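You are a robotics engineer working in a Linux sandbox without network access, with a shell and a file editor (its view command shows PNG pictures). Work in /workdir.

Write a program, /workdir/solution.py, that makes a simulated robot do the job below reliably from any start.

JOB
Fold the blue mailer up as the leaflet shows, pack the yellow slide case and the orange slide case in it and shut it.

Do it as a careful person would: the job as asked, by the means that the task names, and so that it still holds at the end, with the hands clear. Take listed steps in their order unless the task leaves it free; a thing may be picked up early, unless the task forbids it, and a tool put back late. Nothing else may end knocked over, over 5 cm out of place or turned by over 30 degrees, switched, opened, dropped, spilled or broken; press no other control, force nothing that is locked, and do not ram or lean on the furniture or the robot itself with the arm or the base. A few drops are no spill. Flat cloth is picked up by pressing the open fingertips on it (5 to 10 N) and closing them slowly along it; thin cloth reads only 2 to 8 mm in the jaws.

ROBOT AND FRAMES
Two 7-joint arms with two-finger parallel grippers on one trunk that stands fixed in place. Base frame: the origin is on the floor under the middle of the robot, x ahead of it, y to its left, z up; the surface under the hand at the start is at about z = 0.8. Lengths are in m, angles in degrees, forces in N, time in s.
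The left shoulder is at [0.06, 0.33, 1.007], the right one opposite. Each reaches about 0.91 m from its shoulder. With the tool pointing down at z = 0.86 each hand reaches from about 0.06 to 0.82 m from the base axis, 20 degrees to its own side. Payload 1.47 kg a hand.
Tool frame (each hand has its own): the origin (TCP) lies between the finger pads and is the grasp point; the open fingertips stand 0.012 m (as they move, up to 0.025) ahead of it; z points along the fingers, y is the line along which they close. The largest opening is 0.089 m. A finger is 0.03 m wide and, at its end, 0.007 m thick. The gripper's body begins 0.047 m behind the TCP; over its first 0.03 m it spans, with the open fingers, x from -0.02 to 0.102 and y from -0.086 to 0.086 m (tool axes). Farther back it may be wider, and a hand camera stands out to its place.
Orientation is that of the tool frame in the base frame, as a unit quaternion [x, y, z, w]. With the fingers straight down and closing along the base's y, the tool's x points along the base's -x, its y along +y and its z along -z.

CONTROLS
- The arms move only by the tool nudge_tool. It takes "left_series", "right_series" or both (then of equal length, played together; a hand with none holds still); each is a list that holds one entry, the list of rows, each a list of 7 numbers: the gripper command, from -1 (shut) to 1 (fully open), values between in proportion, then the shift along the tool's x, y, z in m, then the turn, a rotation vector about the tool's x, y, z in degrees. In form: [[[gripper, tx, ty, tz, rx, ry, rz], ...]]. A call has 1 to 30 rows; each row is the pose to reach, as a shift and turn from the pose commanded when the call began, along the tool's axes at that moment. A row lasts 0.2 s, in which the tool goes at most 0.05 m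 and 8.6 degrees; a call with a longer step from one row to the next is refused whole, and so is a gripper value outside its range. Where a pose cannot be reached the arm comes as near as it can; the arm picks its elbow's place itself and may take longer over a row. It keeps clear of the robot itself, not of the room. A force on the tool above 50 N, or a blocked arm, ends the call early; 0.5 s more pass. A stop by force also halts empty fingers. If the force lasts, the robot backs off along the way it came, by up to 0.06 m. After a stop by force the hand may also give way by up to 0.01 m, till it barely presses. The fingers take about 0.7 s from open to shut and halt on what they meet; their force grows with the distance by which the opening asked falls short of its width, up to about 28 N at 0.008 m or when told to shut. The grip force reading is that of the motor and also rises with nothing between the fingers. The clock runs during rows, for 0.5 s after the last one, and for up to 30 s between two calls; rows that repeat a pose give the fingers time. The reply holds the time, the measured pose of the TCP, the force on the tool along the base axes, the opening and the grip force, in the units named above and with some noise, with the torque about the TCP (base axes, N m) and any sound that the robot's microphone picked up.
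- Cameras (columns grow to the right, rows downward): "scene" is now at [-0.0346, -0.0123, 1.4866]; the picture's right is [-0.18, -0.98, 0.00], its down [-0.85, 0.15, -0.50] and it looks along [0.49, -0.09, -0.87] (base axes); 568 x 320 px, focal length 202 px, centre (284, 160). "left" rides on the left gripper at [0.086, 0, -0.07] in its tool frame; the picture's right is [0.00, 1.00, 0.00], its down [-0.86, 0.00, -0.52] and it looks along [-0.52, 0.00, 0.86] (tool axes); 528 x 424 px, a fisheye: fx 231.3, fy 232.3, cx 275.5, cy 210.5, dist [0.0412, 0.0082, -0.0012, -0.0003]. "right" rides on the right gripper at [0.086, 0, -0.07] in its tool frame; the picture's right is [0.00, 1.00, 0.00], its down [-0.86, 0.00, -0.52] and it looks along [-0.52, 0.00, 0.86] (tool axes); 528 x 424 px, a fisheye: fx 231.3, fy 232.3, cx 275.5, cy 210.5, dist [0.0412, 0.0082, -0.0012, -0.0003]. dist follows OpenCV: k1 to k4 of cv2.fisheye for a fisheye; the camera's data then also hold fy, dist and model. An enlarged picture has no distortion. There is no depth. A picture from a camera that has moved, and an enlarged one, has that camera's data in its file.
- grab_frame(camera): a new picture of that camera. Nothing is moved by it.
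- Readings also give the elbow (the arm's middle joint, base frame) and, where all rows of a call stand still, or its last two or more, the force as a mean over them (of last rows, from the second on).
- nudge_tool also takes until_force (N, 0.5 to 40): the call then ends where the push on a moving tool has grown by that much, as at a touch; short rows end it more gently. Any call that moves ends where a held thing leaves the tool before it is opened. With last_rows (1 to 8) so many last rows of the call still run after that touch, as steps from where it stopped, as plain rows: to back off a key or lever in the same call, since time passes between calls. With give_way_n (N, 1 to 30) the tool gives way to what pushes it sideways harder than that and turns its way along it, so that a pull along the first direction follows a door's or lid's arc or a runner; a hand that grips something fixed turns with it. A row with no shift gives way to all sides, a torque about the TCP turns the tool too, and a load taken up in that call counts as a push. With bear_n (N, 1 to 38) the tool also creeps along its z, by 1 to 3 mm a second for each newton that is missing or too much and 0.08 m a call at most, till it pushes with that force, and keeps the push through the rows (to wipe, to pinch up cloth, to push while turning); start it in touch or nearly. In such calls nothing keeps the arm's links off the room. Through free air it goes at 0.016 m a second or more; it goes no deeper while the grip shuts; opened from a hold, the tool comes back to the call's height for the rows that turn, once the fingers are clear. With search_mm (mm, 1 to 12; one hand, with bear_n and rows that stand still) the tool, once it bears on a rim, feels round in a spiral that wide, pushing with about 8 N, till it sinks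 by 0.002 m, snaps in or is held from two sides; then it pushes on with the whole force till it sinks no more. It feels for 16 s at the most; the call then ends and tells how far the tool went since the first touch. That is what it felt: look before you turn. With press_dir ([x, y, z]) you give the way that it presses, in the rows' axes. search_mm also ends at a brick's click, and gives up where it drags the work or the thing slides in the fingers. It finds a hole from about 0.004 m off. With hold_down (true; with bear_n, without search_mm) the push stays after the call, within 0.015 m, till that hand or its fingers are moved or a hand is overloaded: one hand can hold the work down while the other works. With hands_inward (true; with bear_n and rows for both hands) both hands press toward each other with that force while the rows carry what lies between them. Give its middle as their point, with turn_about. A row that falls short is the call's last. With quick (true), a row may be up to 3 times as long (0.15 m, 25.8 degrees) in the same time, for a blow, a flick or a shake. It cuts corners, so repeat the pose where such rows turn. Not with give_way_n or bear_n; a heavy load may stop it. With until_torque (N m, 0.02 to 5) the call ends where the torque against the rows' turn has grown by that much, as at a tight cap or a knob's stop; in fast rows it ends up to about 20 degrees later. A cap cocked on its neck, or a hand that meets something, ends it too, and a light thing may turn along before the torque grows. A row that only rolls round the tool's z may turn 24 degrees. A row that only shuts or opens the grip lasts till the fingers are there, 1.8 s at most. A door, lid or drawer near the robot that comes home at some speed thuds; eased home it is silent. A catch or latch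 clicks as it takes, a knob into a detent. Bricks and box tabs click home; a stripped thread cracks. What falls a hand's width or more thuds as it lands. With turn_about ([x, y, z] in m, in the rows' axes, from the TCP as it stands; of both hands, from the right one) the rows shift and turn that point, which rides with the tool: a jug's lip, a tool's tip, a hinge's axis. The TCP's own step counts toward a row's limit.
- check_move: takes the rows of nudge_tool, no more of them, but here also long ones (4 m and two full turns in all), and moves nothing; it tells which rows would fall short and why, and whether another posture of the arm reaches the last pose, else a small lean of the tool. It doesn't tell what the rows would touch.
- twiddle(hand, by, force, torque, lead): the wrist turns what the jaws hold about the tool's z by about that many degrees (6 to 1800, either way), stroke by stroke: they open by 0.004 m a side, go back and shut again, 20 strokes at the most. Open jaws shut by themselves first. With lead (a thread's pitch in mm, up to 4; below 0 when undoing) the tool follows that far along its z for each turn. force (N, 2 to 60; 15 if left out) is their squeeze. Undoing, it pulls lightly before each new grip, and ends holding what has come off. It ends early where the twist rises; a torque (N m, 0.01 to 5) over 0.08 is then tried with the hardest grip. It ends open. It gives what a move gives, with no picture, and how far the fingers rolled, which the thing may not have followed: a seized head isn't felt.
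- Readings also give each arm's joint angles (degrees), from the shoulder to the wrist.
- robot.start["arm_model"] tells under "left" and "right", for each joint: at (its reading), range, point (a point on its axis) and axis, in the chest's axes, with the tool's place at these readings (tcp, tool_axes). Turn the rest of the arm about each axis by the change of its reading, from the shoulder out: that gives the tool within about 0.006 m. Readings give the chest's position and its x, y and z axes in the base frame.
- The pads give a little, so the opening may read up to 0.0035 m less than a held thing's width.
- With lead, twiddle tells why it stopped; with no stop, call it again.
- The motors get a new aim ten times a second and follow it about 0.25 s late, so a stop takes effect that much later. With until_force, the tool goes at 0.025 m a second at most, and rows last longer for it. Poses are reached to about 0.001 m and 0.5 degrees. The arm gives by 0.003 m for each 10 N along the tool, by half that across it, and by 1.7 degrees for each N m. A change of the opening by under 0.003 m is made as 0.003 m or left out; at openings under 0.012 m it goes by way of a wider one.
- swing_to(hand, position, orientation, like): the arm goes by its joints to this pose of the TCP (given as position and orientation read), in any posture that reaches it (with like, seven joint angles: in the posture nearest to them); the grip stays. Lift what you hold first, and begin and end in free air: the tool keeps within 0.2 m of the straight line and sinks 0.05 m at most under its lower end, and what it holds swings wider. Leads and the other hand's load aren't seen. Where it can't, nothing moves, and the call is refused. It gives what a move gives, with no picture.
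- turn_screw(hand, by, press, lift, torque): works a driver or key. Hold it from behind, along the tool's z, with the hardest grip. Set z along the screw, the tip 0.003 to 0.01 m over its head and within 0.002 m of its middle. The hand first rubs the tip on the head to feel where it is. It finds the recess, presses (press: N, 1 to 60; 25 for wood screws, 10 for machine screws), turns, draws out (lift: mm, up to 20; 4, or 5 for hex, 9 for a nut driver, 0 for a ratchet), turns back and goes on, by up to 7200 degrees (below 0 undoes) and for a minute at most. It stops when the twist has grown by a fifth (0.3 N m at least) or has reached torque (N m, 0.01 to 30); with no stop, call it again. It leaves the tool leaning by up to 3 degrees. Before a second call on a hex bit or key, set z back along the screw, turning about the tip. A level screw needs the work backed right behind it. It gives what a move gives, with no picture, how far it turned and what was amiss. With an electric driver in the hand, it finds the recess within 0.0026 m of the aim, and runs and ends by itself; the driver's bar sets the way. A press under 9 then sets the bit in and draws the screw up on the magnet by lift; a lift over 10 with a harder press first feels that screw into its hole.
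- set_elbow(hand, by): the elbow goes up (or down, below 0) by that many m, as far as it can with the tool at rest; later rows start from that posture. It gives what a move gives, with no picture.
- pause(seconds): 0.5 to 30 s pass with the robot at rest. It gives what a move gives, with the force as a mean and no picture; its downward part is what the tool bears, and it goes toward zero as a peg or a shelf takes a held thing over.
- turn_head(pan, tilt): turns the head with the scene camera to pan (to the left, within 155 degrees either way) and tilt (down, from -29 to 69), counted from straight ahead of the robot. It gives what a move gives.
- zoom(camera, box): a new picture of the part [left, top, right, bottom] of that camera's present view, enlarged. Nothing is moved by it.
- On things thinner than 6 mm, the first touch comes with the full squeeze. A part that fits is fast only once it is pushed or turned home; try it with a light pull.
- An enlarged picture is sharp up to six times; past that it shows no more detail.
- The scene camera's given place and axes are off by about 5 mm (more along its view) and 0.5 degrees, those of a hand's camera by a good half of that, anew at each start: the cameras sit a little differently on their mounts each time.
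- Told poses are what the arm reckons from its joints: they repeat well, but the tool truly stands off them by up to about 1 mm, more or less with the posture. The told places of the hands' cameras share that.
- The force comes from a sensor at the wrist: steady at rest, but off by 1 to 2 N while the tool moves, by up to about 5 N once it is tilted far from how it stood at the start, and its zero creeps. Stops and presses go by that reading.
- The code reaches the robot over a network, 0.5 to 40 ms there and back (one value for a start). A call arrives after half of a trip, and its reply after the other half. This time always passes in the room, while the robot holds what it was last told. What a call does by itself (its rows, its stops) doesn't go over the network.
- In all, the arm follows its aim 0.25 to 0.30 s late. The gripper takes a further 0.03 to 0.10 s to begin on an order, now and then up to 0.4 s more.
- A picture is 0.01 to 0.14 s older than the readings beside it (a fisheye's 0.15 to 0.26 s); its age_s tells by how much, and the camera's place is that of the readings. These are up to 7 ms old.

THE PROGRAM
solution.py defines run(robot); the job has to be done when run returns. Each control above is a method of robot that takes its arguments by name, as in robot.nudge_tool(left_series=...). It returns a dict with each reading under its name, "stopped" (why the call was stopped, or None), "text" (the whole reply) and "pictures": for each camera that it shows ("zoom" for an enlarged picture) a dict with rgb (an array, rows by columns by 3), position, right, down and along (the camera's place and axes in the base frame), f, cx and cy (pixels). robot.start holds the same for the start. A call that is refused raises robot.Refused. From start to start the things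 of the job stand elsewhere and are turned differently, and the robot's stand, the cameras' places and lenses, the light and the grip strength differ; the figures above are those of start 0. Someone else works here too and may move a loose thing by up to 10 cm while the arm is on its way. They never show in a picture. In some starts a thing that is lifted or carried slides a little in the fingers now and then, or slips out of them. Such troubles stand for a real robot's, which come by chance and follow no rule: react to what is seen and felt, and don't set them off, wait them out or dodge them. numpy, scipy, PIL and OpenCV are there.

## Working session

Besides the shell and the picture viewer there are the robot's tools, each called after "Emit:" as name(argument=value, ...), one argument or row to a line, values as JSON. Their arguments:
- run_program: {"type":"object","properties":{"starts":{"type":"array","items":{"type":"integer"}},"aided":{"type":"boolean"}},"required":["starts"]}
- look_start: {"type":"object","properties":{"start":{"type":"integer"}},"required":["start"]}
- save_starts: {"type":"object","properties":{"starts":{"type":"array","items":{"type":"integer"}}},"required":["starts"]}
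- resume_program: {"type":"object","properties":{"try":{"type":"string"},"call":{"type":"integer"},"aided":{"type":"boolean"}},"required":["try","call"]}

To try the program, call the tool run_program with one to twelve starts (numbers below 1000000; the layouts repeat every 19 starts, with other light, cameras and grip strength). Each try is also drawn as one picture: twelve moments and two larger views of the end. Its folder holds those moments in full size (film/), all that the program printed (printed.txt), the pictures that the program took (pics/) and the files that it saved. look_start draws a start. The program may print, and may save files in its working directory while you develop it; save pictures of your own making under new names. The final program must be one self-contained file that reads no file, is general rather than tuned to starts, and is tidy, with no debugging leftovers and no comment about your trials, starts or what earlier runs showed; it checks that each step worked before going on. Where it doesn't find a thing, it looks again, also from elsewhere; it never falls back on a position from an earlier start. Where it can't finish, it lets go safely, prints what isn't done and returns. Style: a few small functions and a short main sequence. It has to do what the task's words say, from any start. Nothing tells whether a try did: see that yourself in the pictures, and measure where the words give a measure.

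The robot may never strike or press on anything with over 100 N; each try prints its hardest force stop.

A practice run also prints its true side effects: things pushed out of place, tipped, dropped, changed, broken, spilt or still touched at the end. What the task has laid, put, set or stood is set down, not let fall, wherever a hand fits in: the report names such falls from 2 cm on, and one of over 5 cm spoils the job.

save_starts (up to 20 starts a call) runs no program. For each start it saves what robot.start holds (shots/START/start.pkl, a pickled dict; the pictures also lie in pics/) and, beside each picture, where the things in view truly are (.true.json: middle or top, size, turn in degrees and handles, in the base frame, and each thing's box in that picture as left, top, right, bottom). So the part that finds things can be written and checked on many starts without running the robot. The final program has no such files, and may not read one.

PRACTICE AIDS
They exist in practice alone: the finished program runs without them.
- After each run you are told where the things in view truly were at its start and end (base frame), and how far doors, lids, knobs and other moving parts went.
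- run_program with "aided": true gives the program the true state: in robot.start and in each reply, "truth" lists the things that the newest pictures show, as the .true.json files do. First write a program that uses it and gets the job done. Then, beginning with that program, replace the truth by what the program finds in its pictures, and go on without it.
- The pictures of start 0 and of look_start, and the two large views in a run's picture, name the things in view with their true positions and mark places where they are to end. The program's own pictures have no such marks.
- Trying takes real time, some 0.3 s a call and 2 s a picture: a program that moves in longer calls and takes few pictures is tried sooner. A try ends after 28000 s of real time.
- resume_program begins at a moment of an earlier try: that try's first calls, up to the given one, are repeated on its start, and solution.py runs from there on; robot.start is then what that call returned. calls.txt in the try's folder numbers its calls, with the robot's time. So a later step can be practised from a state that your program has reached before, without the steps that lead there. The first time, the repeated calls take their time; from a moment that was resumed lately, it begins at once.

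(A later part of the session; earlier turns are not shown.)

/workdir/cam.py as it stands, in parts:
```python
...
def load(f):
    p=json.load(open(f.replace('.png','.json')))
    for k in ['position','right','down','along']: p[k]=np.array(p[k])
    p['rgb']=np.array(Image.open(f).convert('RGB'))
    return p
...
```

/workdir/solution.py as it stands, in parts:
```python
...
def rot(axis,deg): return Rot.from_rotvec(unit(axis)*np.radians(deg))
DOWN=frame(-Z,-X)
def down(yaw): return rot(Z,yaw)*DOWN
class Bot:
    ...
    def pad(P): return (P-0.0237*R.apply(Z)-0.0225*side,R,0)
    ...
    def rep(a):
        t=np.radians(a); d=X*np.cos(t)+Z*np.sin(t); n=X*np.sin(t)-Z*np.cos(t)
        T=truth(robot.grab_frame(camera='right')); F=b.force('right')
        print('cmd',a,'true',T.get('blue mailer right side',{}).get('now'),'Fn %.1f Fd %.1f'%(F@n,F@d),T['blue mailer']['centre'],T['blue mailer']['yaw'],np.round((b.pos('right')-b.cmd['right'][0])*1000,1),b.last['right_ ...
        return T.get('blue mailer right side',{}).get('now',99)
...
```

```bash
cd /workdir
for r in 009 011 012; do stat -c '%y %n' runs/${r}_start0/solution.py runs/${r}_start0/printed.txt runs/${r}_start0/film.png; done
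cat > kin.py <<'E'
import numpy as np,pickle
from scipy.spatial.transform import Rotation as Rot
from scipy.optimize import least_squares
S=pickle.load(open('shots/0/start.pkl','rb')); AM=S['arm_model']; CH=np.array([0,0,1.007])
def fk(h,q):
    m=AM[h]; R=np.eye(3); t=np.zeros(3); pts=[]
    for i in range(7):
        p=np.array(m['point'][i]); a=np.array(m['axis'][i]); a=a/np.linalg.norm(a)
        pts.append(R@p+t+CH)
        Q=Rot.from_rotvec(a*np.radians(q[i]-m['at'][i])).as_matrix()
        t=R@(p-Q@p)+t; R=R@Q
    return R@np.array(m['tcp'])+t+CH, R@np.array(m['tool_axes']).T, np.array(pts)
def ik(h,p,R,q0):
    rg=np.array(AM[h]['range']); q0=np.clip(q0,rg[:,0]+1,rg[:,1]-1)
    def f(q):
        a,b,_=fk(h,q); return np.r_[(a-p)*1000,np.degrees(Rot.from_matrix(b@R.as_matrix().T).as_rotvec())*3,(q-q0)*0.003]
    s=least_squares(f,q0,bounds=(rg[:,0],rg[:,1])); return s.x,np.linalg.norm(s.fun[:6])
if __name__=='__main__':
    from lib import *
    np.set_printoptions(precision=0,suppress=True,linewidth=200)
    for h,cases in (('right',[('down',DOWN,-139),('yaw90',down(90),131),('yaw-90',down(-90),-49),('yaw180',down(180),41),('y90 t25',rot(X,25)*down(90),131),('y-90 t35',rot(X,35)*down(-90),-49),('y0 t35',rot(X,35)*DOWN,-139),('y180 t35',rot(X,35)*down(180),41)]),):
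        for n,R,j in cases:
            for P in ((0.2,0.0,0.84),(0.32,-0.15,0.84),(0.26,0.32,0.84),(0.6,0.17,0.84),(0.48,0.4,0.84)):
                q0=np.array(AM[h]['at']); q0[6]=j
                q,e=ik(h,np.array(P),R,q0); print(h,n,P,q,round(e,1))
E
python3 kin.py
```

```text
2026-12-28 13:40:44.591726497 +0000 runs/009_start0/solution.py
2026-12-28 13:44:16.175207304 +0000 runs/009_start0/printed.txt
1970-01-01 00:00:00.000000000 +0000 runs/009_start0/film.png
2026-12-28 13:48:38.204321318 +0000 runs/011_start0/solution.py
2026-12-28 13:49:26.711218654 +0000 runs/011_start0/printed.txt
1970-01-01 00:00:00.000000000 +0000 runs/011_start0/film.png
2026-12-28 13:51:17.717408270 +0000 runs/012_start0/solution.py
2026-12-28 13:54:03.391228766 +0000 runs/012_start0/printed.txt
1970-01-01 00:00:00.000000000 +0000 runs/012_start0/film.png
right down (0.2, 0.0, 0.84) [  93.  -10.  -26.  150.   -7.   39. -108.] 0.0
right down (0.32, -0.15, 0.84) [  82.  -26.  -50.  157.  -29.   44. -124.] 0.0
right down (0.26, 0.32, 0.84) [  79.   51.  -11.   63.    9.   67. -111.] 0.0
right down (0.6, 0.17, 0.84) [  43.   73.    0.   23.   -0.   81. -137.] 8.9
right down (0.48, 0.4, 0.84) [  60.   76.   -0.   23.    0.   62. -120.] 71.0
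right yaw90 (0.2, 0.0, 0.84) [ 93. -10. -26. 150.  -7.  39. 162.] 0.0
right yaw90 (0.32, -0.15, 0.84) [ 82. -26. -50. 157. -29.  44. 146.] 0.0
right yaw90 (0.26, 0.32, 0.84) [ 79.  51. -11.  63.   9.  67. 159.] 0.0
right yaw90 (0.6, 0.17, 0.84) [ 43.  73.   0.  23.  -0.  81. 133.] 8.9
right yaw90 (0.48, 0.4, 0.84) [ 60.  76.  -0.  23.   0.  62. 150.] 71.0
right yaw-90 (0.2, 0.0, 0.84) [ 93. -10. -26. 150.  -7.  39. -18.] 0.0
right yaw-90 (0.32, -0.15, 0.84) [ 82. -26. -50. 157. -29.  44. -34.] 0.0
right yaw-90 (0.26, 0.32, 0.84) [ 79.  51. -11.  63.   9.  67. -21.] 0.0
right yaw-90 (0.6, 0.17, 0.84) [ 43.  73.   0.  23.  -0.  81. -47.] 8.9
right yaw-90 (0.48, 0.4, 0.84) [ 60.  76.   0.  23.  -0.  62. -30.] 71.0
right yaw180 (0.2, 0.0, 0.84) [ 93. -10. -26. 150.  -7.  39.  72.] 0.0
right yaw180 (0.32, -0.15, 0.84) [ 82. -26. -50. 157. -29.  44.  56.] 0.0
right yaw180 (0.26, 0.32, 0.84) [ 79.  51. -11.  63.   9.  67.  69.] 0.0
right yaw180 (0.6, 0.17, 0.84) [43. 73.  0. 23. -0. 81. 43.] 8.9
right yaw180 (0.48, 0.4, 0.84) [60. 76.  0. 23. -0. 62. 60.] 71.0
right y90 t25 (0.2, 0.0, 0.84) [ 99. -22. -42. 169.  -7.   7. 154.] 0.0
right y90 t25 (0.32, -0.15, 0.84) [ 79. -45. -70. 166. -36.  30. 135.] 0.0
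right y90 t25 (0.26, 0.32, 0.84) [ 75.  35.  -3.  98.  23.  24. 144.] 0.0
right y90 t25 (0.6, 0.17, 0.84) [ 40.  51.  -4.  68.  30.  49. 111.] 0.0
right y90 t25 (0.48, 0.4, 0.84) [ 54.  79.  14.  23.  -0.  52. 145.] 22.3
right y-90 t35 (0.2, 0.0, 0.84) [110. -25. -60. 174. -11.  -9. -31.] 0.0
right y-90 t35 (0.32, -0.15, 0.84) [ 79. -52. -81. 168. -39.  27. -52.] 0.0
right y-90 t35 (0.26, 0.32, 0.84) [ 61.  34.  14. 106.  26.   8. -44.] 0.0
right y-90 t35 (0.6, 0.17, 0.84) [ 38.  48.  -1.  75.  44.  43. -83.] 0.0
right y-90 t35 (0.48, 0.4, 0.84) [ 52.  81.  22.  23.   0.  48. -40.] 4.9
right y0 t35 (0.2, 0.0, 0.84) [ 110.  -25.  -60.  174.  -11.   -9. -121.] 0.0
right y0 t35 (0.32, -0.15, 0.84) [  79.  -52.  -81.  168.  -39.   27. -142.] 0.0
right y0 t35 (0.26, 0.32, 0.84) [  61.   34.   14.  106.   26.    8. -134.] 0.0
right y0 t35 (0.6, 0.17, 0.84) [  38.   48.   -1.   75.   44.   43. -173.] 0.0
right y0 t35 (0.48, 0.4, 0.84) [  52.   81.   22.   23.    0.   48. -130.] 4.9
right y180 t35 (0.2, 0.0, 0.84) [110. -25. -60. 174. -11.  -9.  59.] 0.0
right y180 t35 (0.32, -0.15, 0.84) [ 79. -52. -81. 168. -39.  27.  38.] 0.0
right y180 t35 (0.26, 0.32, 0.84) [ 61.  34.  14. 106.  26.   8.  46.] 0.0
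right y180 t35 (0.6, 0.17, 0.84) [38. 48. -1. 75. 44. 43.  7.] 0.0
right y180 t35 (0.48, 0.4, 0.84) [52. 81. 22. 23.  0. 48. 50.] 4.9
```

```bash
cd /workdir
cat > core.py <<'E'
import numpy as np
from scipy.spatial.transform import Rotation as Rot

X, Y, Z = np.eye(3)
OTHER = {'left': 'right', 'right': 'left'}


def turn(axis, degrees):
    return Rot.from_rotvec(np.radians(degrees) * np.asarray(axis, float))


def attitude(yaw, lean):
    """Fingers down, turned by yaw, with the wrist leant toward the vector lean (degrees)."""
    return turn(np.cross(Z, lean), 1) * turn(Z, yaw) * turn(Y, 180)


def tip_length(gap):
    return np.sqrt(55.0 ** 2 - (gap / 2 - 8) ** 2) - 29.4


def pose(point, yaw, lean=(0, 0, 0), gap=0.0, pad=None):
    """Hand pose with the fingertips' middle at point, or the inner face of the finger on side pad."""
    R = attitude(yaw, lean)
    tcp = point - tip_length(gap) * R.apply(Z)
    if pad is not None:
        tcp = tcp - gap / 2 * np.sign(R.apply(Y) @ pad) * R.apply(Y)
    return np.r_[tcp, yaw, lean, gap]


class Arms:
    def __init__(self, robot):
        self.robot, self.reply = robot, robot.start
        self.aim = {h: np.r_[self.position(h), 0, 0, 0, 0, self.gap(h)] for h in OTHER}

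    def position(self, hand):
        return 1000 * np.array(self.reply[hand + '_position'])

    def gap(self, hand):
        return 1000 * self.reply[hand + '_finger_gap']

    def force(self, hand):
        return np.array(self.reply[hand + '_force'])

    def rows(self, hand, poses):
        start = self.aim[hand]
        back = attitude(start[3], start[4:7]).inv()
        return [[float(v) for v in (np.clip(p[7] / 44.5 - 1, -1, 1), *back.apply(p[:3] - start[:3]) / 1000,
                                    *(back * attitude(p[3], p[4:7])).as_rotvec(degrees=True))] for p in poses]

    def move(self, ways, step=40.0, rest=0, **options):
        now = {h: self.aim[h] for h in ways}
        path = {h: [] for h in ways}
        for i in range(max(map(len, ways.values()))):
            goal = {h: way[min(i, len(way) - 1)] for h, way in ways.items()}
            change = [goal[h] - now[h] for h in ways]
            count = int(max(max(np.linalg.norm(c[:3]) / step, (abs(c[3]) + np.linalg.norm(c[4:7])) / 8.4)
                            for c in change) + 0.999) or 1
            for h in ways:
                path[h] += list(np.linspace(now[h], goal[h], count + 1)[1:])
            now = goal
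        path = {h: p + p[-1:] * rest for h, p in path.items()}
        while any(path.values()):
            part = {h: p[:20] for h, p in path.items()}
            self.reply = self.robot.nudge_tool(
                **{h + '_series': [self.rows(h, p)] for h, p in part.items()}, **options)
            for h, p in part.items():
                self.aim[h] = p[-1].copy()
            if self.reply['stopped']:
                print('STOP', self.reply['stopped'][:150])
                for h, p in part.items():
                    nearest = min(p, key=lambda q: np.linalg.norm(q[:3] - self.position(h)))
                    self.aim[h] = np.r_[self.position(h), nearest[3:]]
                return False
            path = {h: p[20:] for h, p in path.items()}
        return True

    def shifted(self, hand, by):
        return self.aim[hand] + np.r_[by, np.zeros(5)]

    def raised(self, hand, height):
        return self.shifted(hand, Z * max(0, height - self.aim[hand][2]))


class Box:
    def __init__(self):
        self.origin, self.yaw, self.angles = np.array([0, 0, 815.0]), 0.0, {}

    def way(self, v):
        return turn(Z, self.yaw).apply(v)

    def at(self, *p):
        return self.origin + self.way(np.ravel(p).astype(float))

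    def pose(self, p, yaw, lean=(0, 0, 0), gap=0.0, pad=None):
        return pose(self.at(p), yaw + self.yaw, self.way(lean), gap, None if pad is None else self.way(pad))

E
cat > dbg.py <<'E'
SHORT={'right side':'RS','left side':'LS','right back ear':'RBe','left back ear':'LBe','right front ear':'RFe','left front ear':'LFe','front wall':'FW','wall top':'WT','inner wall':'IW','back wall':'BW','lid':'LID','right lid wing':'RW','left lid wing':'LW','lid flap':'FLAP'}
def truth(rep):
    t=rep['truth']; t=t['things'] if isinstance(t,dict) else t
    return {a['name']:a for a in t}
_last={}
def see(arms,box,tag='',cams=('left',),rep=None):
    T={}
    if rep: T=truth(rep)
    else:
        for c in cams: T.update(truth(arms.robot.grab_frame(camera=c)))
    m=T.get('blue mailer')
    if m:
        box.origin[:2]=1000*np.array(m['centre'][:2]); box.yaw=m['yaw']
        P=[(y,T['blue mailer '+k]['pivot']) for k,y in (('front wall',-76.5),('back wall',76.5)) if 'blue mailer '+k in T]
        if len(P)==2: box.yaw=(box.yaw+np.degrees(np.arctan2(P[0][1][0]-P[1][1][0],P[1][1][1]-P[0][1][1])))/2
    new={v:T['blue mailer '+k]['now'] for k,v in SHORT.items() if 'blue mailer '+k in T}
    ch=' '.join(f'{k}={v:.0f}' for k,v in new.items() if abs(v-_last.get(k,0))>0.9)
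    _last.update({k:v for k,v in new.items() if abs(v-_last.get(k,0))>0.9}); box.angles.update(new)
    print(f"## {tag} t={arms.reply['t']:.0f}",box.origin[:2].round().tolist(),round(box.yaw,1),('tilt%d'%m['tilt'] if m and m['tilt'] else ''),ch)
    return T
def show(arms,tag,*hands):
    print(tag,*[f"{h[0]} e={np.round(arms.position(h)-arms.aim[h][:3],1).tolist()} F={arms.force(h).tolist()}" for h in hands or OTHER])
def resume(arms,left,right):
    for h,y in (('left',left),('right',right)):
        R=Rot.from_quat(arms.reply[h+'_orientation']); up=-R.apply(Z); a=np.degrees(np.arccos(np.clip(up[2],-1,1)))
        lean=np.r_[up[:2],0]/max(1e-9,np.linalg.norm(up[:2]))*a
        x=(turn(np.cross(Z,lean),-1)*R).apply(X); yaw=np.degrees(np.arctan2(-x[1],-x[0])); yaw+=360*round((y-yaw)/360)
        arms.aim[h]=np.r_[arms.position(h),yaw,lean,arms.gap(h)]
E
cat > steps.py <<'E'
SAFE = 110.0
OUTWARD = {'left': 270, 'right': -270}
AWAY = {'left': 180, 'right': -180}


def swing(flat, up, angle):
    """A panel's direction and its outer normal at a fold angle."""
    c, s = np.cos(np.radians(angle)), np.sin(np.radians(angle))
    return flat * c + up * s, flat * s - up * c


def travel(arms, box, goals):
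    ways = {}
    for hand, goal in goals.items():
        top = max(box.origin[2] + SAFE + 25, goal[2])
        ways[hand] = [arms.raised(hand, top), np.r_[goal[:2], top, goal[3:]], goal]
    arms.move(ways)


def hold_pose(box, hand, x, y, z):
    return box.pose((x, y, z + 3.5), AWAY[hand], (Y if hand == 'left' else -Y) * 35)


def press(arms, hand, force=27.0):
    arms.move({hand: [arms.shifted(hand, -Z * 10)]}, step=3)
    for _ in range(4):
        F = arms.force(hand)
        if abs(F[2] - force) < 3:
            break
        arms.move({hand: [arms.shifted(hand, np.r_[F[:2] * 0.2, (F[2] - force) / 3.3])]}, step=3)
    show(arms, 'press', hand)


def pry(arms, box, hand, yaw, hinge, flat, length, push, top=42):
    def at(angle, inward, below=0.0):
        d, n = swing(flat, Z, angle)
        return box.pose(hinge + (length - inward) * d + 1.5 * n - below * Z, yaw, flat * 6, 45, flat)
    travel(arms, box, {hand: at(0, -6, -8)})
    arms.move({hand: [at(0, -6, 0.5), at(0, push, 0.5)]}, step=3)
    show(arms, 'edge', hand)
    arms.move({hand: [at(a, push) for a in np.linspace(4, top, 7)]})
    show(arms, 'pried', hand)
    d, n = swing(flat, Z, top)
    arms.move({hand: [arms.shifted(hand, box.way(flat) * 0 + box.way(n) * 12), at(top / 2, 0, 0) + np.r_[box.way(n) * 14, np.zeros(5)], at(0, -4, -4)]}, step=10)


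def sweep(box, yaw, hinge, flat, length, angle):
    d, n = swing(flat, Z, angle)
    edge = hinge + length * d + 1.5 * n
    if angle < 84:
        point = edge - 8 * Z - flat * np.interp(angle, (50, 84), (3, 0))
        point[2] = max(point[2], 4)
    else:
        point = edge - 8 * d
    return box.pose(point, yaw, flat * 6, 45, flat)


def fold_side(arms, box, sx):
    hand, yaw, flat = 'left', 270, sx * X
    hinge = np.array([sx * 76.5, 30, 1.5])
    pry(arms, box, hand, yaw, hinge, flat, 45, 7)
    see(arms, box, 'pried')
    arms.move({hand: [sweep(box, yaw, hinge, flat, 45, a) for a in range(15, 151, 9)]})
    angle = 150
    while np.linalg.norm(arms.force(hand)) < 12.5 and angle < 180:
        angle += 4
        arms.move({hand: [sweep(box, yaw, hinge, flat, 45, angle)]})
    show(arms, f'over {angle}', hand)
    see(arms, box, 'over')
    arms.robot.pause(seconds=15)
    arms.move({hand: [sweep(box, yaw, hinge, flat, 45, a) for a in np.linspace(angle, 60, 7)]})
    arms.move({hand: [arms.raised(hand, box.origin[2] + SAFE)]})
    see(arms, box, 'side', ('left', 'right'))


def fold_ear(arms, box, hand, sx, sy, top=158):
    hinge = np.array([sx * 77.5, sy * 74, 10])
    def at(angle):
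        d, n = swing(sy * Y, -sx * X, angle)
        reach = max(15 * abs(n[1]) + 6 * abs(n[0]), 8 * abs(n[1]) + 12.5 * abs(n[0]))
        return box.pose(hinge + (32 if sy > 0 else 36) * d + (1.5 + reach) * n, OUTWARD[hand])
    travel(arms, box, {hand: at(-40)})
    arms.move({hand: [at(a) for a in np.linspace(-30, top, 16)]})
    show(arms, 'ear', hand)
    see(arms, box, 'ear over', (hand,))
    arms.robot.pause(seconds=4)
    arms.move({hand: [at(a) for a in np.linspace(top - 15, 60, 5)] + [at(60) + np.r_[0, 0, 60, np.zeros(5)]]})
    see(arms, box, 'ear', (hand,))


def roll_pose(box, angle, gap):
    d, n = swing(Z, Y, angle)
    knee = np.array([0, -76.5, 46.5]) + 6.5 * swing(Z, Y, min(angle, 90))[0]
    if angle <= 60:
        return box.pose(knee + 34 * d + 1.5 * n, -180, -Y * 6 * (1 - angle / 60), gap, -Y)
    reach = max(6 * abs(n[1]), 12.5 * abs(n[1]) - 8 * n[2])
    return box.pose(knee + 30 * d + (1.5 + reach) * n, -180)


def roll_front(arms, box):
    hand, yaw = 'right', -180
    hinge = np.array([0, -76.5, 1.5])
    pry(arms, box, hand, yaw, hinge, -Y, 95.5, 4)
    see(arms, box, 'pried', ('right',))
    arms.move({hand: [sweep(box, yaw, hinge, -Y, 95.5, a) for a in range(12, 91, 6)]})
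    show(arms, 'FW', hand); see(arms, box, 'FW', ('right', 'left'))
    for a, gap in ((15, 45), (30, 45), (45, 45), (60, 20), (75, 0), (90, 0), (105, 0), (120, 0), (135, 0), (150, 0), (165, 0), (180, 0), (190, 0)):
        arms.move({hand: [roll_pose(box, a, gap)]}, step=5)
        show(arms, f'roll {a}', hand); see(arms, box, '', ('right',))
        if 'sound' in arms.reply['text'] or 'click' in arms.reply['text']: print(arms.reply['text'][-200:])
        if np.linalg.norm(arms.force(hand)) > 20: break
E
cat > main.py <<'E'
def run(robot):
    arms, box = Arms(robot), Box()
    see(arms, box, 'start', rep=robot.start)
    travel(arms, box, {'right': hold_pose(box, 'right', 0, -40, 9), 'left': box.pose((-100, 120, 150), 270, gap=45)})
    press(arms, 'right')
    see(arms, box, 'held')
    for sx in (-1, 1):
        fold_side(arms, box, sx)
    for sx in (1, -1):
        fold_ear(arms, box, 'left', sx, 1)
    arms.move({'right': [arms.shifted('right', Z * 12)]}, step=4)
    travel(arms, box, {'left': box.pose((0, 120, 150), 180, Y * 35), 'right': box.pose((0, -150, 150), -270)})
    travel(arms, box, {'left': hold_pose(box, 'left', 0, 45, 9)})
    press(arms, 'left')
    see(arms, box, 'held', ('right',))
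    for sx in (1, -1):
        fold_ear(arms, box, 'right', sx, -1)
    roll_front(arms, box)
E
cat core.py dbg.py steps.py main.py > solution.py
```

```text
(no output)
```

Emit:
run_program(
  starts=[0],
  aided=true,
)

```text
start 0: the program ran to its end; ended at 173 s after 112 calls; force stops 0; side effects: slide mailer is still touched; picture: runs/013_start0/film.png
truly, at the start (base frame, m): blue mailer middle [0.33, 0.018, 0.816], turned 0.0 degrees; yellow slide case middle [0.262, -0.24, 0.824], turned 0.0 degrees; blue mailer inside top [0.33, 0.02, 0.818], turned 0.0 degrees; orange slide case middle [0.396, -0.299, 0.823], turned 24.0 degrees; mailer leaflet middle [0.58, 0.045, 0.933], turned -90.0 degrees; blue mailer right side middle [0.429, 0.018, 0.816], turned to -0.0 degrees (shut 90.0, open 0.0); blue mailer right back ear middle [0.429, 0.117, 0.816], turned to 0.0 degrees (shut 90.0, open 0.0); blue mailer back wall middle [0.33, 0.118, 0.816], turned to -0.0 degrees (shut 90.0, open 0.0); packing board middle [0.33, 0.045, 0.807], turned -90.0 degrees; blue mailer right front ear middle [0.429, -0.083, 0.816], turned to -0.0 degrees (shut 90.0, open 0.0); blue mailer right lid wing middle [0.419, 0.215, 0.816], turned to 0.0 degrees (shut 90.0, open 0.0); blue mailer front wall middle [0.33, -0.081, 0.816], turned to -0.0 degrees (shut 90.0, open 0.0); blue mailer lid middle [0.33, 0.212, 0.816], turned to 0.0 degrees (shut 90.0, open 0.0); blue mailer left side middle [0.231, 0.018, 0.816], turned to -0.0 degrees (shut 90.0, open 0.0); blue mailer left back ear middle [0.231, 0.117, 0.816], turned to 0.0 degrees (shut 90.0, open 0.0); blue mailer inner wall middle [0.33, -0.132, 0.816], turned to 0.0 degrees (shut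 90.0, open 0.0)
truly, at the end (base frame, m): blue mailer middle [0.331, 0.017, 0.816], turned 0.0 degrees; yellow slide case middle [0.262, -0.24, 0.824], turned 0.0 degrees; blue mailer inside top [0.331, 0.019, 0.818], turned 0.0 degrees; orange slide case middle [0.396, -0.301, 0.823], turned 24.0 degrees; blue mailer back wall middle [0.332, 0.116, 0.816], turned to 0.1 degrees (shut 90.0, open 0.0); packing board middle [0.33, 0.045, 0.807], turned -90.0 degrees; blue mailer front wall middle [0.331, -0.082, 0.817], turned to -0.0 degrees (shut 90.0, open 0.0); blue mailer wall top middle [0.331, -0.108, 0.817], turned to -0.0 degrees (shut 90.0, open 0.0); blue mailer inner wall middle [0.33, -0.134, 0.817], turned to 0.1 degrees (shut 90.0, open 0.0); blue mailer right back ear middle [0.43, 0.115, 0.819], turned to 0.0 degrees (shut 90.0, open 0.0); blue mailer left back ear middle [0.233, 0.116, 0.817], turned to 0.1 degrees (shut 90.0, open 0.0); blue mailer right front ear middle [0.43, -0.085, 0.819], turned to 0.0 degrees (shut 90.0, open 0.0); blue mailer left front ear middle [0.232, -0.084, 0.817], turned to 0.1 degrees (shut 90.0, open 0.0); blue mailer right side middle [0.43, 0.016, 0.819], turned to 5.6 degrees (shut 90.0, open 0.0); blue mailer left side middle [0.232, 0.017, 0.817], turned to 0.0 degrees (shut 90.0, open 0.0); blue mailer lid middle [0.332, 0.21, 0.817], turned to -0.0 degrees (shut 90.0, open 0.0)
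truly, parts that move: blue mailer right side turns from 90 (shut) to 0 (open) degrees: -0 at the start, -0 to 5.6 on the way, 5.6 at the end; blue mailer right back ear turns from 90 (shut) to 0 (open) degrees: 0 at the start, 0 to 0 on the way, 0 at the end; blue mailer back wall turns from 90 (shut) to 0 (open) degrees: -0 at the start, -0 to 0.1 on the way, 0.1 at the end; blue mailer right front ear turns from 90 (shut) to 0 (open) degrees: -0 at the start, -0 to -0 on the way, 0 at the end; blue mailer right lid wing turns from 90 (shut) to 0 (open) degrees: 0 at the start, 0 to 0 on the way, 0 at the end; blue mailer front wall turns from 90 (shut) to 0 (open) degrees: -0 at the start, -0 to 0.1 on the way, -0 at the end; blue mailer lid turns from 90 (shut) to 0 (open) degrees: 0 at the start, 0 to 0 on the way, -0 at the end; blue mailer left side turns from 90 (shut) to 0 (open) degrees: -0 at the start, -0 to -0 on the way, 0 at the end
## start t=0 [330.0, 18.0] 0.0  
press r e=[2.3, 1.9, 12.3] F=[-4.6, -2.7, 25.5]
## held t=13 [330.0, 19.0] 0.0  
edge l e=[-4.0, -0.4, 0.5] F=[-11.3, 1.0, 4.7]
pried l e=[-0.7, -0.6, -0.4] F=[-0.2, -0.2, -0.2]
## pried t=20 [333.0, 19.0] -0.7  
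over 182 l e=[0.0, -0.1, 1.4] F=[-0.5, 0.2, 2.8]
## over t=30 [333.0, 19.0] -0.7  
## side t=48 [333.0, 19.0] -0.9  
edge l e=[4.2, 0.2, 1.6] F=[9.4, -0.1, -0.4]
pried l e=[0.0, -0.4, -0.1] F=[0.4, 0.8, 0.0]
## pried t=57 [332.0, 20.0] 0.0  RS=5
over 182 l e=[0.0, -0.7, 1.3] F=[-0.7, 0.5, 2.9]
## over t=66 [331.0, 20.0] 0.2  
## side t=84 [331.0, 20.0] 0.2  
ear l e=[-0.2, 0.1, 0.2] F=[-0.1, 0.1, 0.0]
## ear over t=90 [331.0, 20.0] 0.2  
## ear t=97 [331.0, 20.0] 0.2  
ear l e=[-0.3, -0.8, 0.1] F=[0.1, 0.0, 0.1]
## ear over t=103 [331.0, 20.0] 0.2  
## ear t=109 [331.0, 20.0] 0.2  
press l e=[1.8, -1.5, 9.8] F=[-6.3, 2.3, 24.3]
## held t=120 [329.0, 17.0] 0.0  
ear r e=[-0.5, 0.1, 0.9] F=[0.1, -0.1, -0.5]
## ear over t=126 [330.0, 17.0] 0.0  
## ear t=133 [330.0, 17.0] 0.0  
ear r e=[0.1, 0.2, 0.7] F=[0.0, -0.1, -0.3]
## ear over t=140 [330.0, 17.0] -0.2  
## ear t=146 [331.0, 17.0] -0.2  
edge r e=[0.5, -2.1, 0.8] F=[-0.5, -7.3, 3.3]
pried r e=[0.3, 0.7, 0.8] F=[0.0, -0.5, -0.6]
## pried t=156 [331.0, 17.0] 0.0  
FW r e=[0.3, 1.0, 0.2] F=[0.0, -0.4, -0.5]
## FW t=159 [331.0, 17.0] 0.0  
roll 15 r e=[0.4, 0.1, 0.9] F=[0.3, -0.2, -0.2]
##  t=160 [331.0, 17.0] 0.0  
roll 30 r e=[0.4, -0.4, 0.7] F=[0.4, -0.4, -0.5]
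##  t=162 [331.0, 17.0] 0.0  
roll 45 r e=[-0.3, 0.1, 0.1] F=[0.2, -0.6, 0.0]
##  t=164 [331.0, 17.0] 0.0  
roll 60 r e=[0.3, -0.6, 0.5] F=[0.3, -0.3, -0.4]
##  t=164 [331.0, 17.0] 0.0  
roll 75 r e=[0.1, -0.6, -0.0] F=[0.1, -0.2, -0.3]
##  t=166 [331.0, 17.0] 0.0  
roll 90 r e=[0.0, 0.3, 0.2] F=[0.4, -0.4, -0.3]
##  t=167 [331.0, 17.0] 0.0  
roll 105 r e=[-0.6, -0.7, 0.4] F=[0.4, 0.1, -0.3]
##  t=168 [331.0, 17.0] 0.0  
roll 120 r e=[0.1, -0.4, -0.3] F=[0.4, -0.2, -0.2]
##  t=169 [331.0, 17.0] 0.0  
roll 135 r e=[0.1, 0.2, 0.3] F=[0.1, -0.2, -0.4]
##  t=170 [331.0, 17.0] 0.0  
roll 150 r e=[-0.2, -0.1, 0.4] F=[0.5, 0.2, -0.3]
##  t=171 [331.0, 17.0] 0.0  
roll 165 r e=[0.0, -0.2, 0.1] F=[0.2, -0.1, -0.3]
##  t=172 [331.0, 17.0] 0.0  
roll 180 r e=[0.0, -0.5, 0.7] F=[0.3, -0.3, 0.0]
##  t=172 [331.0, 17.0] 0.0  
roll 190 r e=[-0.1, -0.3, 0.8] F=[0.3, -0.3, -0.4]
##  t=173 [331.0, 17.0] 0.0
```

```bash
cd /workdir
python3 - <<'E'
s=open('steps.py').read()
i=s.index('def press'); j=s.index('def sweep')
s=s[:i]+'''def press(arms, hand, force=32.0):
    arms.move({hand: [arms.shifted(hand, -Z * 10)]}, step=3)
    for _ in range(4):
        error = arms.force(hand) - force * Z
        if np.linalg.norm(error) < 3:
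            break
        arms.move({hand: [arms.shifted(hand, error * (0.4, 0.3, 0.35))]}, step=3)
    show(arms, 'press', hand)


def pry(arms, box, hand, yaw, hinge, flat, length, force, top=42):
    def at(angle, inward, below=0.0):
        d, n = swing(flat, Z, angle)
        return box.pose(hinge + (length - inward) * d + 1.5 * n - below * Z, yaw, flat * 5, 45, flat)
    travel(arms, box, {hand: at(0, -6, -8)})
    push = force / 2.5
    arms.move({hand: [at(0, -6, 1), at(0, push, 1)]}, step=3)
    for _ in range(4):
        missing = force - arms.force(hand) @ box.way(flat)
        show(arms, f'edge {push:.1f}')
        if missing < 1:
            break
        push += missing / 1.6
        arms.move({hand: [at(0, push, 1)]}, step=3)
    arms.move({hand: [at(a, push) for a in np.linspace(4, top, 7)]})
    show(arms, 'pried', hand); see(arms, box, 'pried', (hand,))
    d, n = swing(flat, Z, top)
    assert arms.force(hand) @ box.way(n) > 1
    arms.move({hand: [at(top, push) + np.r_[box.way(flat) * 10, np.zeros(5)], at(top / 2, -6), at(0, -4, -4)]}, step=8)


'''+s[j:]
s=s.replace("flat, 45, 7)","flat, 45, 14)").replace("-Y, 95.5, 4)","-Y, 95.5, 9)").replace("flat * 6","flat * 5").replace("-Y * 6","-Y * 5")
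s=s.replace("    see(arms, box, 'side', ('left', 'right'))","    see(arms, box, 'side', ('left', 'right'))\n    assert box.angles['RS' if sx > 0 else 'LS'] > 60")
s=s.replace("    see(arms, box, 'ear', (hand,))","    see(arms, box, 'ear', (hand,))\n    assert box.angles.get(('R' if sx > 0 else 'L') + ('Be' if sy > 0 else 'Fe'), 90) > 50")
open('steps.py','w').write(s)
E
cat core.py dbg.py steps.py main.py > solution.py
```

```text
(no output)
```

Emit:
run_program(
  starts=[0],
  aided=true,
)

```text
start 0: the program crashed; ended at 154 s after 81 calls; force stops 0; side effects: slide mailer is still touched; picture: runs/014_start0/film.png
truly, at the start (base frame, m): blue mailer middle [0.33, 0.018, 0.816], turned 0.0 degrees; yellow slide case middle [0.262, -0.24, 0.824], turned 0.0 degrees; blue mailer inside top [0.33, 0.02, 0.818], turned 0.0 degrees; orange slide case middle [0.396, -0.299, 0.823], turned 24.0 degrees; mailer leaflet middle [0.58, 0.045, 0.933], turned -90.0 degrees; blue mailer right side middle [0.429, 0.018, 0.816], turned to -0.0 degrees (shut 90.0, open 0.0); blue mailer right back ear middle [0.429, 0.117, 0.816], turned to 0.0 degrees (shut 90.0, open 0.0); blue mailer back wall middle [0.33, 0.118, 0.816], turned to -0.0 degrees (shut 90.0, open 0.0); packing board middle [0.33, 0.045, 0.807], turned -90.0 degrees; blue mailer right front ear middle [0.429, -0.083, 0.816], turned to -0.0 degrees (shut 90.0, open 0.0); blue mailer right lid wing middle [0.419, 0.215, 0.816], turned to 0.0 degrees (shut 90.0, open 0.0); blue mailer front wall middle [0.33, -0.081, 0.816], turned to -0.0 degrees (shut 90.0, open 0.0); blue mailer lid middle [0.33, 0.212, 0.816], turned to 0.0 degrees (shut 90.0, open 0.0); blue mailer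 left side middle [0.231, 0.018, 0.816], turned to -0.0 degrees (shut 90.0, open 0.0); blue mailer left back ear middle [0.231, 0.117, 0.816], turned to 0.0 degrees (shut 90.0, open 0.0); blue mailer inner wall middle [0.33, -0.132, 0.816], turned to 0.0 degrees (shut 90.0, open 0.0)
truly, at the end (base frame, m): blue mailer middle [0.328, 0.017, 0.816], turned 0.0 degrees; yellow slide case middle [0.262, -0.24, 0.824], turned 0.0 degrees; blue mailer inside top [0.328, 0.018, 0.818], turned 0.0 degrees; orange slide case middle [0.396, -0.3, 0.823], turned 24.0 degrees; blue mailer back wall middle [0.328, 0.116, 0.816], turned to 0.0 degrees (shut 90.0, open 0.0); packing board middle [0.33, 0.045, 0.807], turned -90.0 degrees; blue mailer right back ear middle [0.382, 0.09, 0.842], turned to 90.1 degrees (shut 90.0, open 0.0); blue mailer left back ear middle [0.273, 0.09, 0.842], turned to 89.9 degrees (shut 90.0, open 0.0); blue mailer wall top middle [0.328, -0.109, 0.818], turned to -1.2 degrees (shut 90.0, open 0.0); blue mailer inner wall middle [0.328, -0.134, 0.818], turned to -0.7 degrees (shut 90.0, open 0.0); blue mailer front wall middle [0.328, -0.083, 0.817], turned to 1.9 degrees (shut 90.0, open 0.0); blue mailer right front ear middle [0.379, -0.057, 0.843], turned to 89.1 degrees (shut 90.0, open 0.0); blue mailer left front ear middle [0.276, -0.057, 0.843], turned to 90.0 degrees (shut 90.0, open 0.0); blue mailer right side middle [0.407, 0.017, 0.839], turned to 82.0 degrees (shut 90.0, open 0.0); blue mailer left side middle [0.248, 0.016, 0.839], turned to 81.4 degrees (shut 90.0, open 0.0); blue mailer lid middle [0.327, 0.21, 0.816], turned to -0.0 degrees (shut 90.0, open 0.0)
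truly, parts that move: blue mailer right side turns from 90 (shut) to 0 (open) degrees: -0 at the start, -0 to 148.1 on the way, 82 at the end; blue mailer right back ear turns from 90 (shut) to 0 (open) degrees: 0 at the start, -34.7 to 156.5 on the way, 90.1 at the end; blue mailer back wall turns from 90 (shut) to 0 (open) degrees: -0 at the start, -0 to -0 on the way, 0 at the end; blue mailer right front ear turns from 90 (shut) to 0 (open) degrees: -0 at the start, -34.8 to 154.9 on the way, 89.1 at the end; blue mailer right lid wing turns from 90 (shut) to 0 (open) degrees: 0 at the start, 0 to 0 on the way, 0 at the end; blue mailer front wall turns from 90 (shut) to 0 (open) degrees: -0 at the start, -0 to 1.9 on the way, 1.9 at the end; blue mailer lid turns from 90 (shut) to 0 (open) degrees: 0 at the start, 0 to 0 on the way, -0 at the end; blue mailer left side turns from 90 (shut) to 0 (open) degrees: -0 at the start, -0 to 145.5 on the way, 81.4 at the end
] r e=[5.0, 3.8, 16.7] F=[-1.8, -1.6, 31.1]
pried l e=[-4.9, 0.8, -1.5] F=[-13.0, 2.8, 2.4]
## pried t=21 [332.0, 19.0] -0.9  LS=32
## pried t=22 [332.0, 19.0] -0.9  LS=10
over 154 l e=[-1.3, -0.7, 4.8] F=[-5.5, 1.8, 11.4]
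## over t=27 [332.0, 19.0] -0.9  LS=143 LBe=-18 LFe=-18
## side t=46 [333.0, 19.0] -0.9  LS=87 LBe=-12 LFe=-12
edge 5.6 l e=[3.7, -0.0, 1.4] F=[7.3, -0.3, 0.5] r e=[6.3, 3.8, 16.6] F=[0.1, -1.9, 31.0]
edge 9.8 l e=[5.6, 1.0, 2.3] F=[11.4, -0.1, 0.1] r e=[5.7, 3.9, 16.6] F=[-0.5, -1.9, 31.3]
edge 11.4 l e=[6.3, 1.6, 2.4] F=[11.7, -0.4, 0.4] r e=[5.5, 4.0, 16.7] F=[-1.3, -2.1, 31.7]
edge 12.8 l e=[7.3, 1.7, 2.9] F=[13.0, 0.2, 0.3] r e=[5.5, 4.1, 16.7] F=[-1.5, -2.3, 31.9]
pried l e=[7.0, 1.8, 2.6] F=[11.3, 2.2, 1.7]
## pried t=55 [330.0, 19.0] 0.2  RS=33
## pried t=57 [330.0, 19.0] 0.2  RS=12
over 162 l e=[5.5, -0.4, 7.2] F=[5.0, 2.4, 12.1]
## over t=62 [330.0, 19.0] 0.2  RS=144 RBe=-22 RFe=-22
## side t=81 [330.0, 19.0] 0.2  RS=88 RBe=-17 RFe=-17
ear l e=[-0.9, -0.9, 0.1] F=[-0.5, 0.8, 0.0]
## ear over t=87 [330.0, 19.0] 0.2  RS=83 RBe=156
## ear t=93 [330.0, 19.0] 0.2  RS=81 RBe=90
ear l e=[-0.4, -0.2, 0.5] F=[0.5, 0.6, 0.2]
## ear over t=99 [330.0, 19.0] 0.2  LS=82 LBe=155
## ear t=106 [330.0, 19.0] 0.2  LBe=90
press l e=[6.4, -3.1, 14.3] F=[-1.5, 0.2, 30.9]
## held t=118 [328.0, 16.0] 0.2  
ear r e=[-0.5, 0.6, 0.3] F=[-0.4, -0.5, -0.3]
## ear over t=124 [328.0, 16.0] 0.2  RFe=155
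## ear t=131 [328.0, 16.0] 0.2  RFe=89
ear r e=[0.5, -0.2, 0.6] F=[0.7, 0.1, 0.0]
## ear over t=138 [328.0, 16.0] 0.2  LFe=155
## ear t=145 [328.0, 16.0] 0.0  LFe=90
edge 3.6 l e=[6.6, -3.0, 14.3] F=[-0.6, -0.3, 30.1] r e=[-0.3, -1.6, 1.4] F=[-1.0, -5.6, 5.6]
edge 5.7 l e=[6.6, -3.0, 14.3] F=[-0.8, 0.3, 30.3] r e=[-0.3, -3.2, 1.2] F=[-0.4, -8.9, 4.6]
pried r e=[0.2, 0.5, 1.0] F=[0.4, 0.1, -0.5]
## pried t=154 [328.0, 17.0] 0.0  FW=2 WT=-1
Traceback (most recent call last):
  File "solution.py", line 263, in run
    roll_front(arms, box)
    ~~~~~~~~~~^^^^^^^^^^^
  File "solution.py", line 237, in roll_front
    pry(arms, box, hand, yaw, hinge, -Y, 95.5, 9)
    ~~~^^^^^^^^^^^^^^^^^^^^^^^^^^^^^^^^^^^^^^^^^^
  File "solution.py", line 175, in pry
    assert arms.force(hand) @ box.way(n) > 1
           ^^^^^^^^^^^^^^^^^^^^^^^^^^^^^^^^^
AssertionError
```

```bash
cd /workdir
tail -12 runs/014_start0/calls.txt
```

```text
70 130.9 s grab_frame
71 134.0 s nudge_tool
72 138.5 s nudge_tool
73 138.5 s grab_frame
74 143.0 s pause
75 145.1 s nudge_tool
76 145.1 s grab_frame
77 149.0 s nudge_tool
78 150.9 s nudge_tool
79 151.7 s nudge_tool
80 153.6 s nudge_tool
81 153.6 s grab_frame
```

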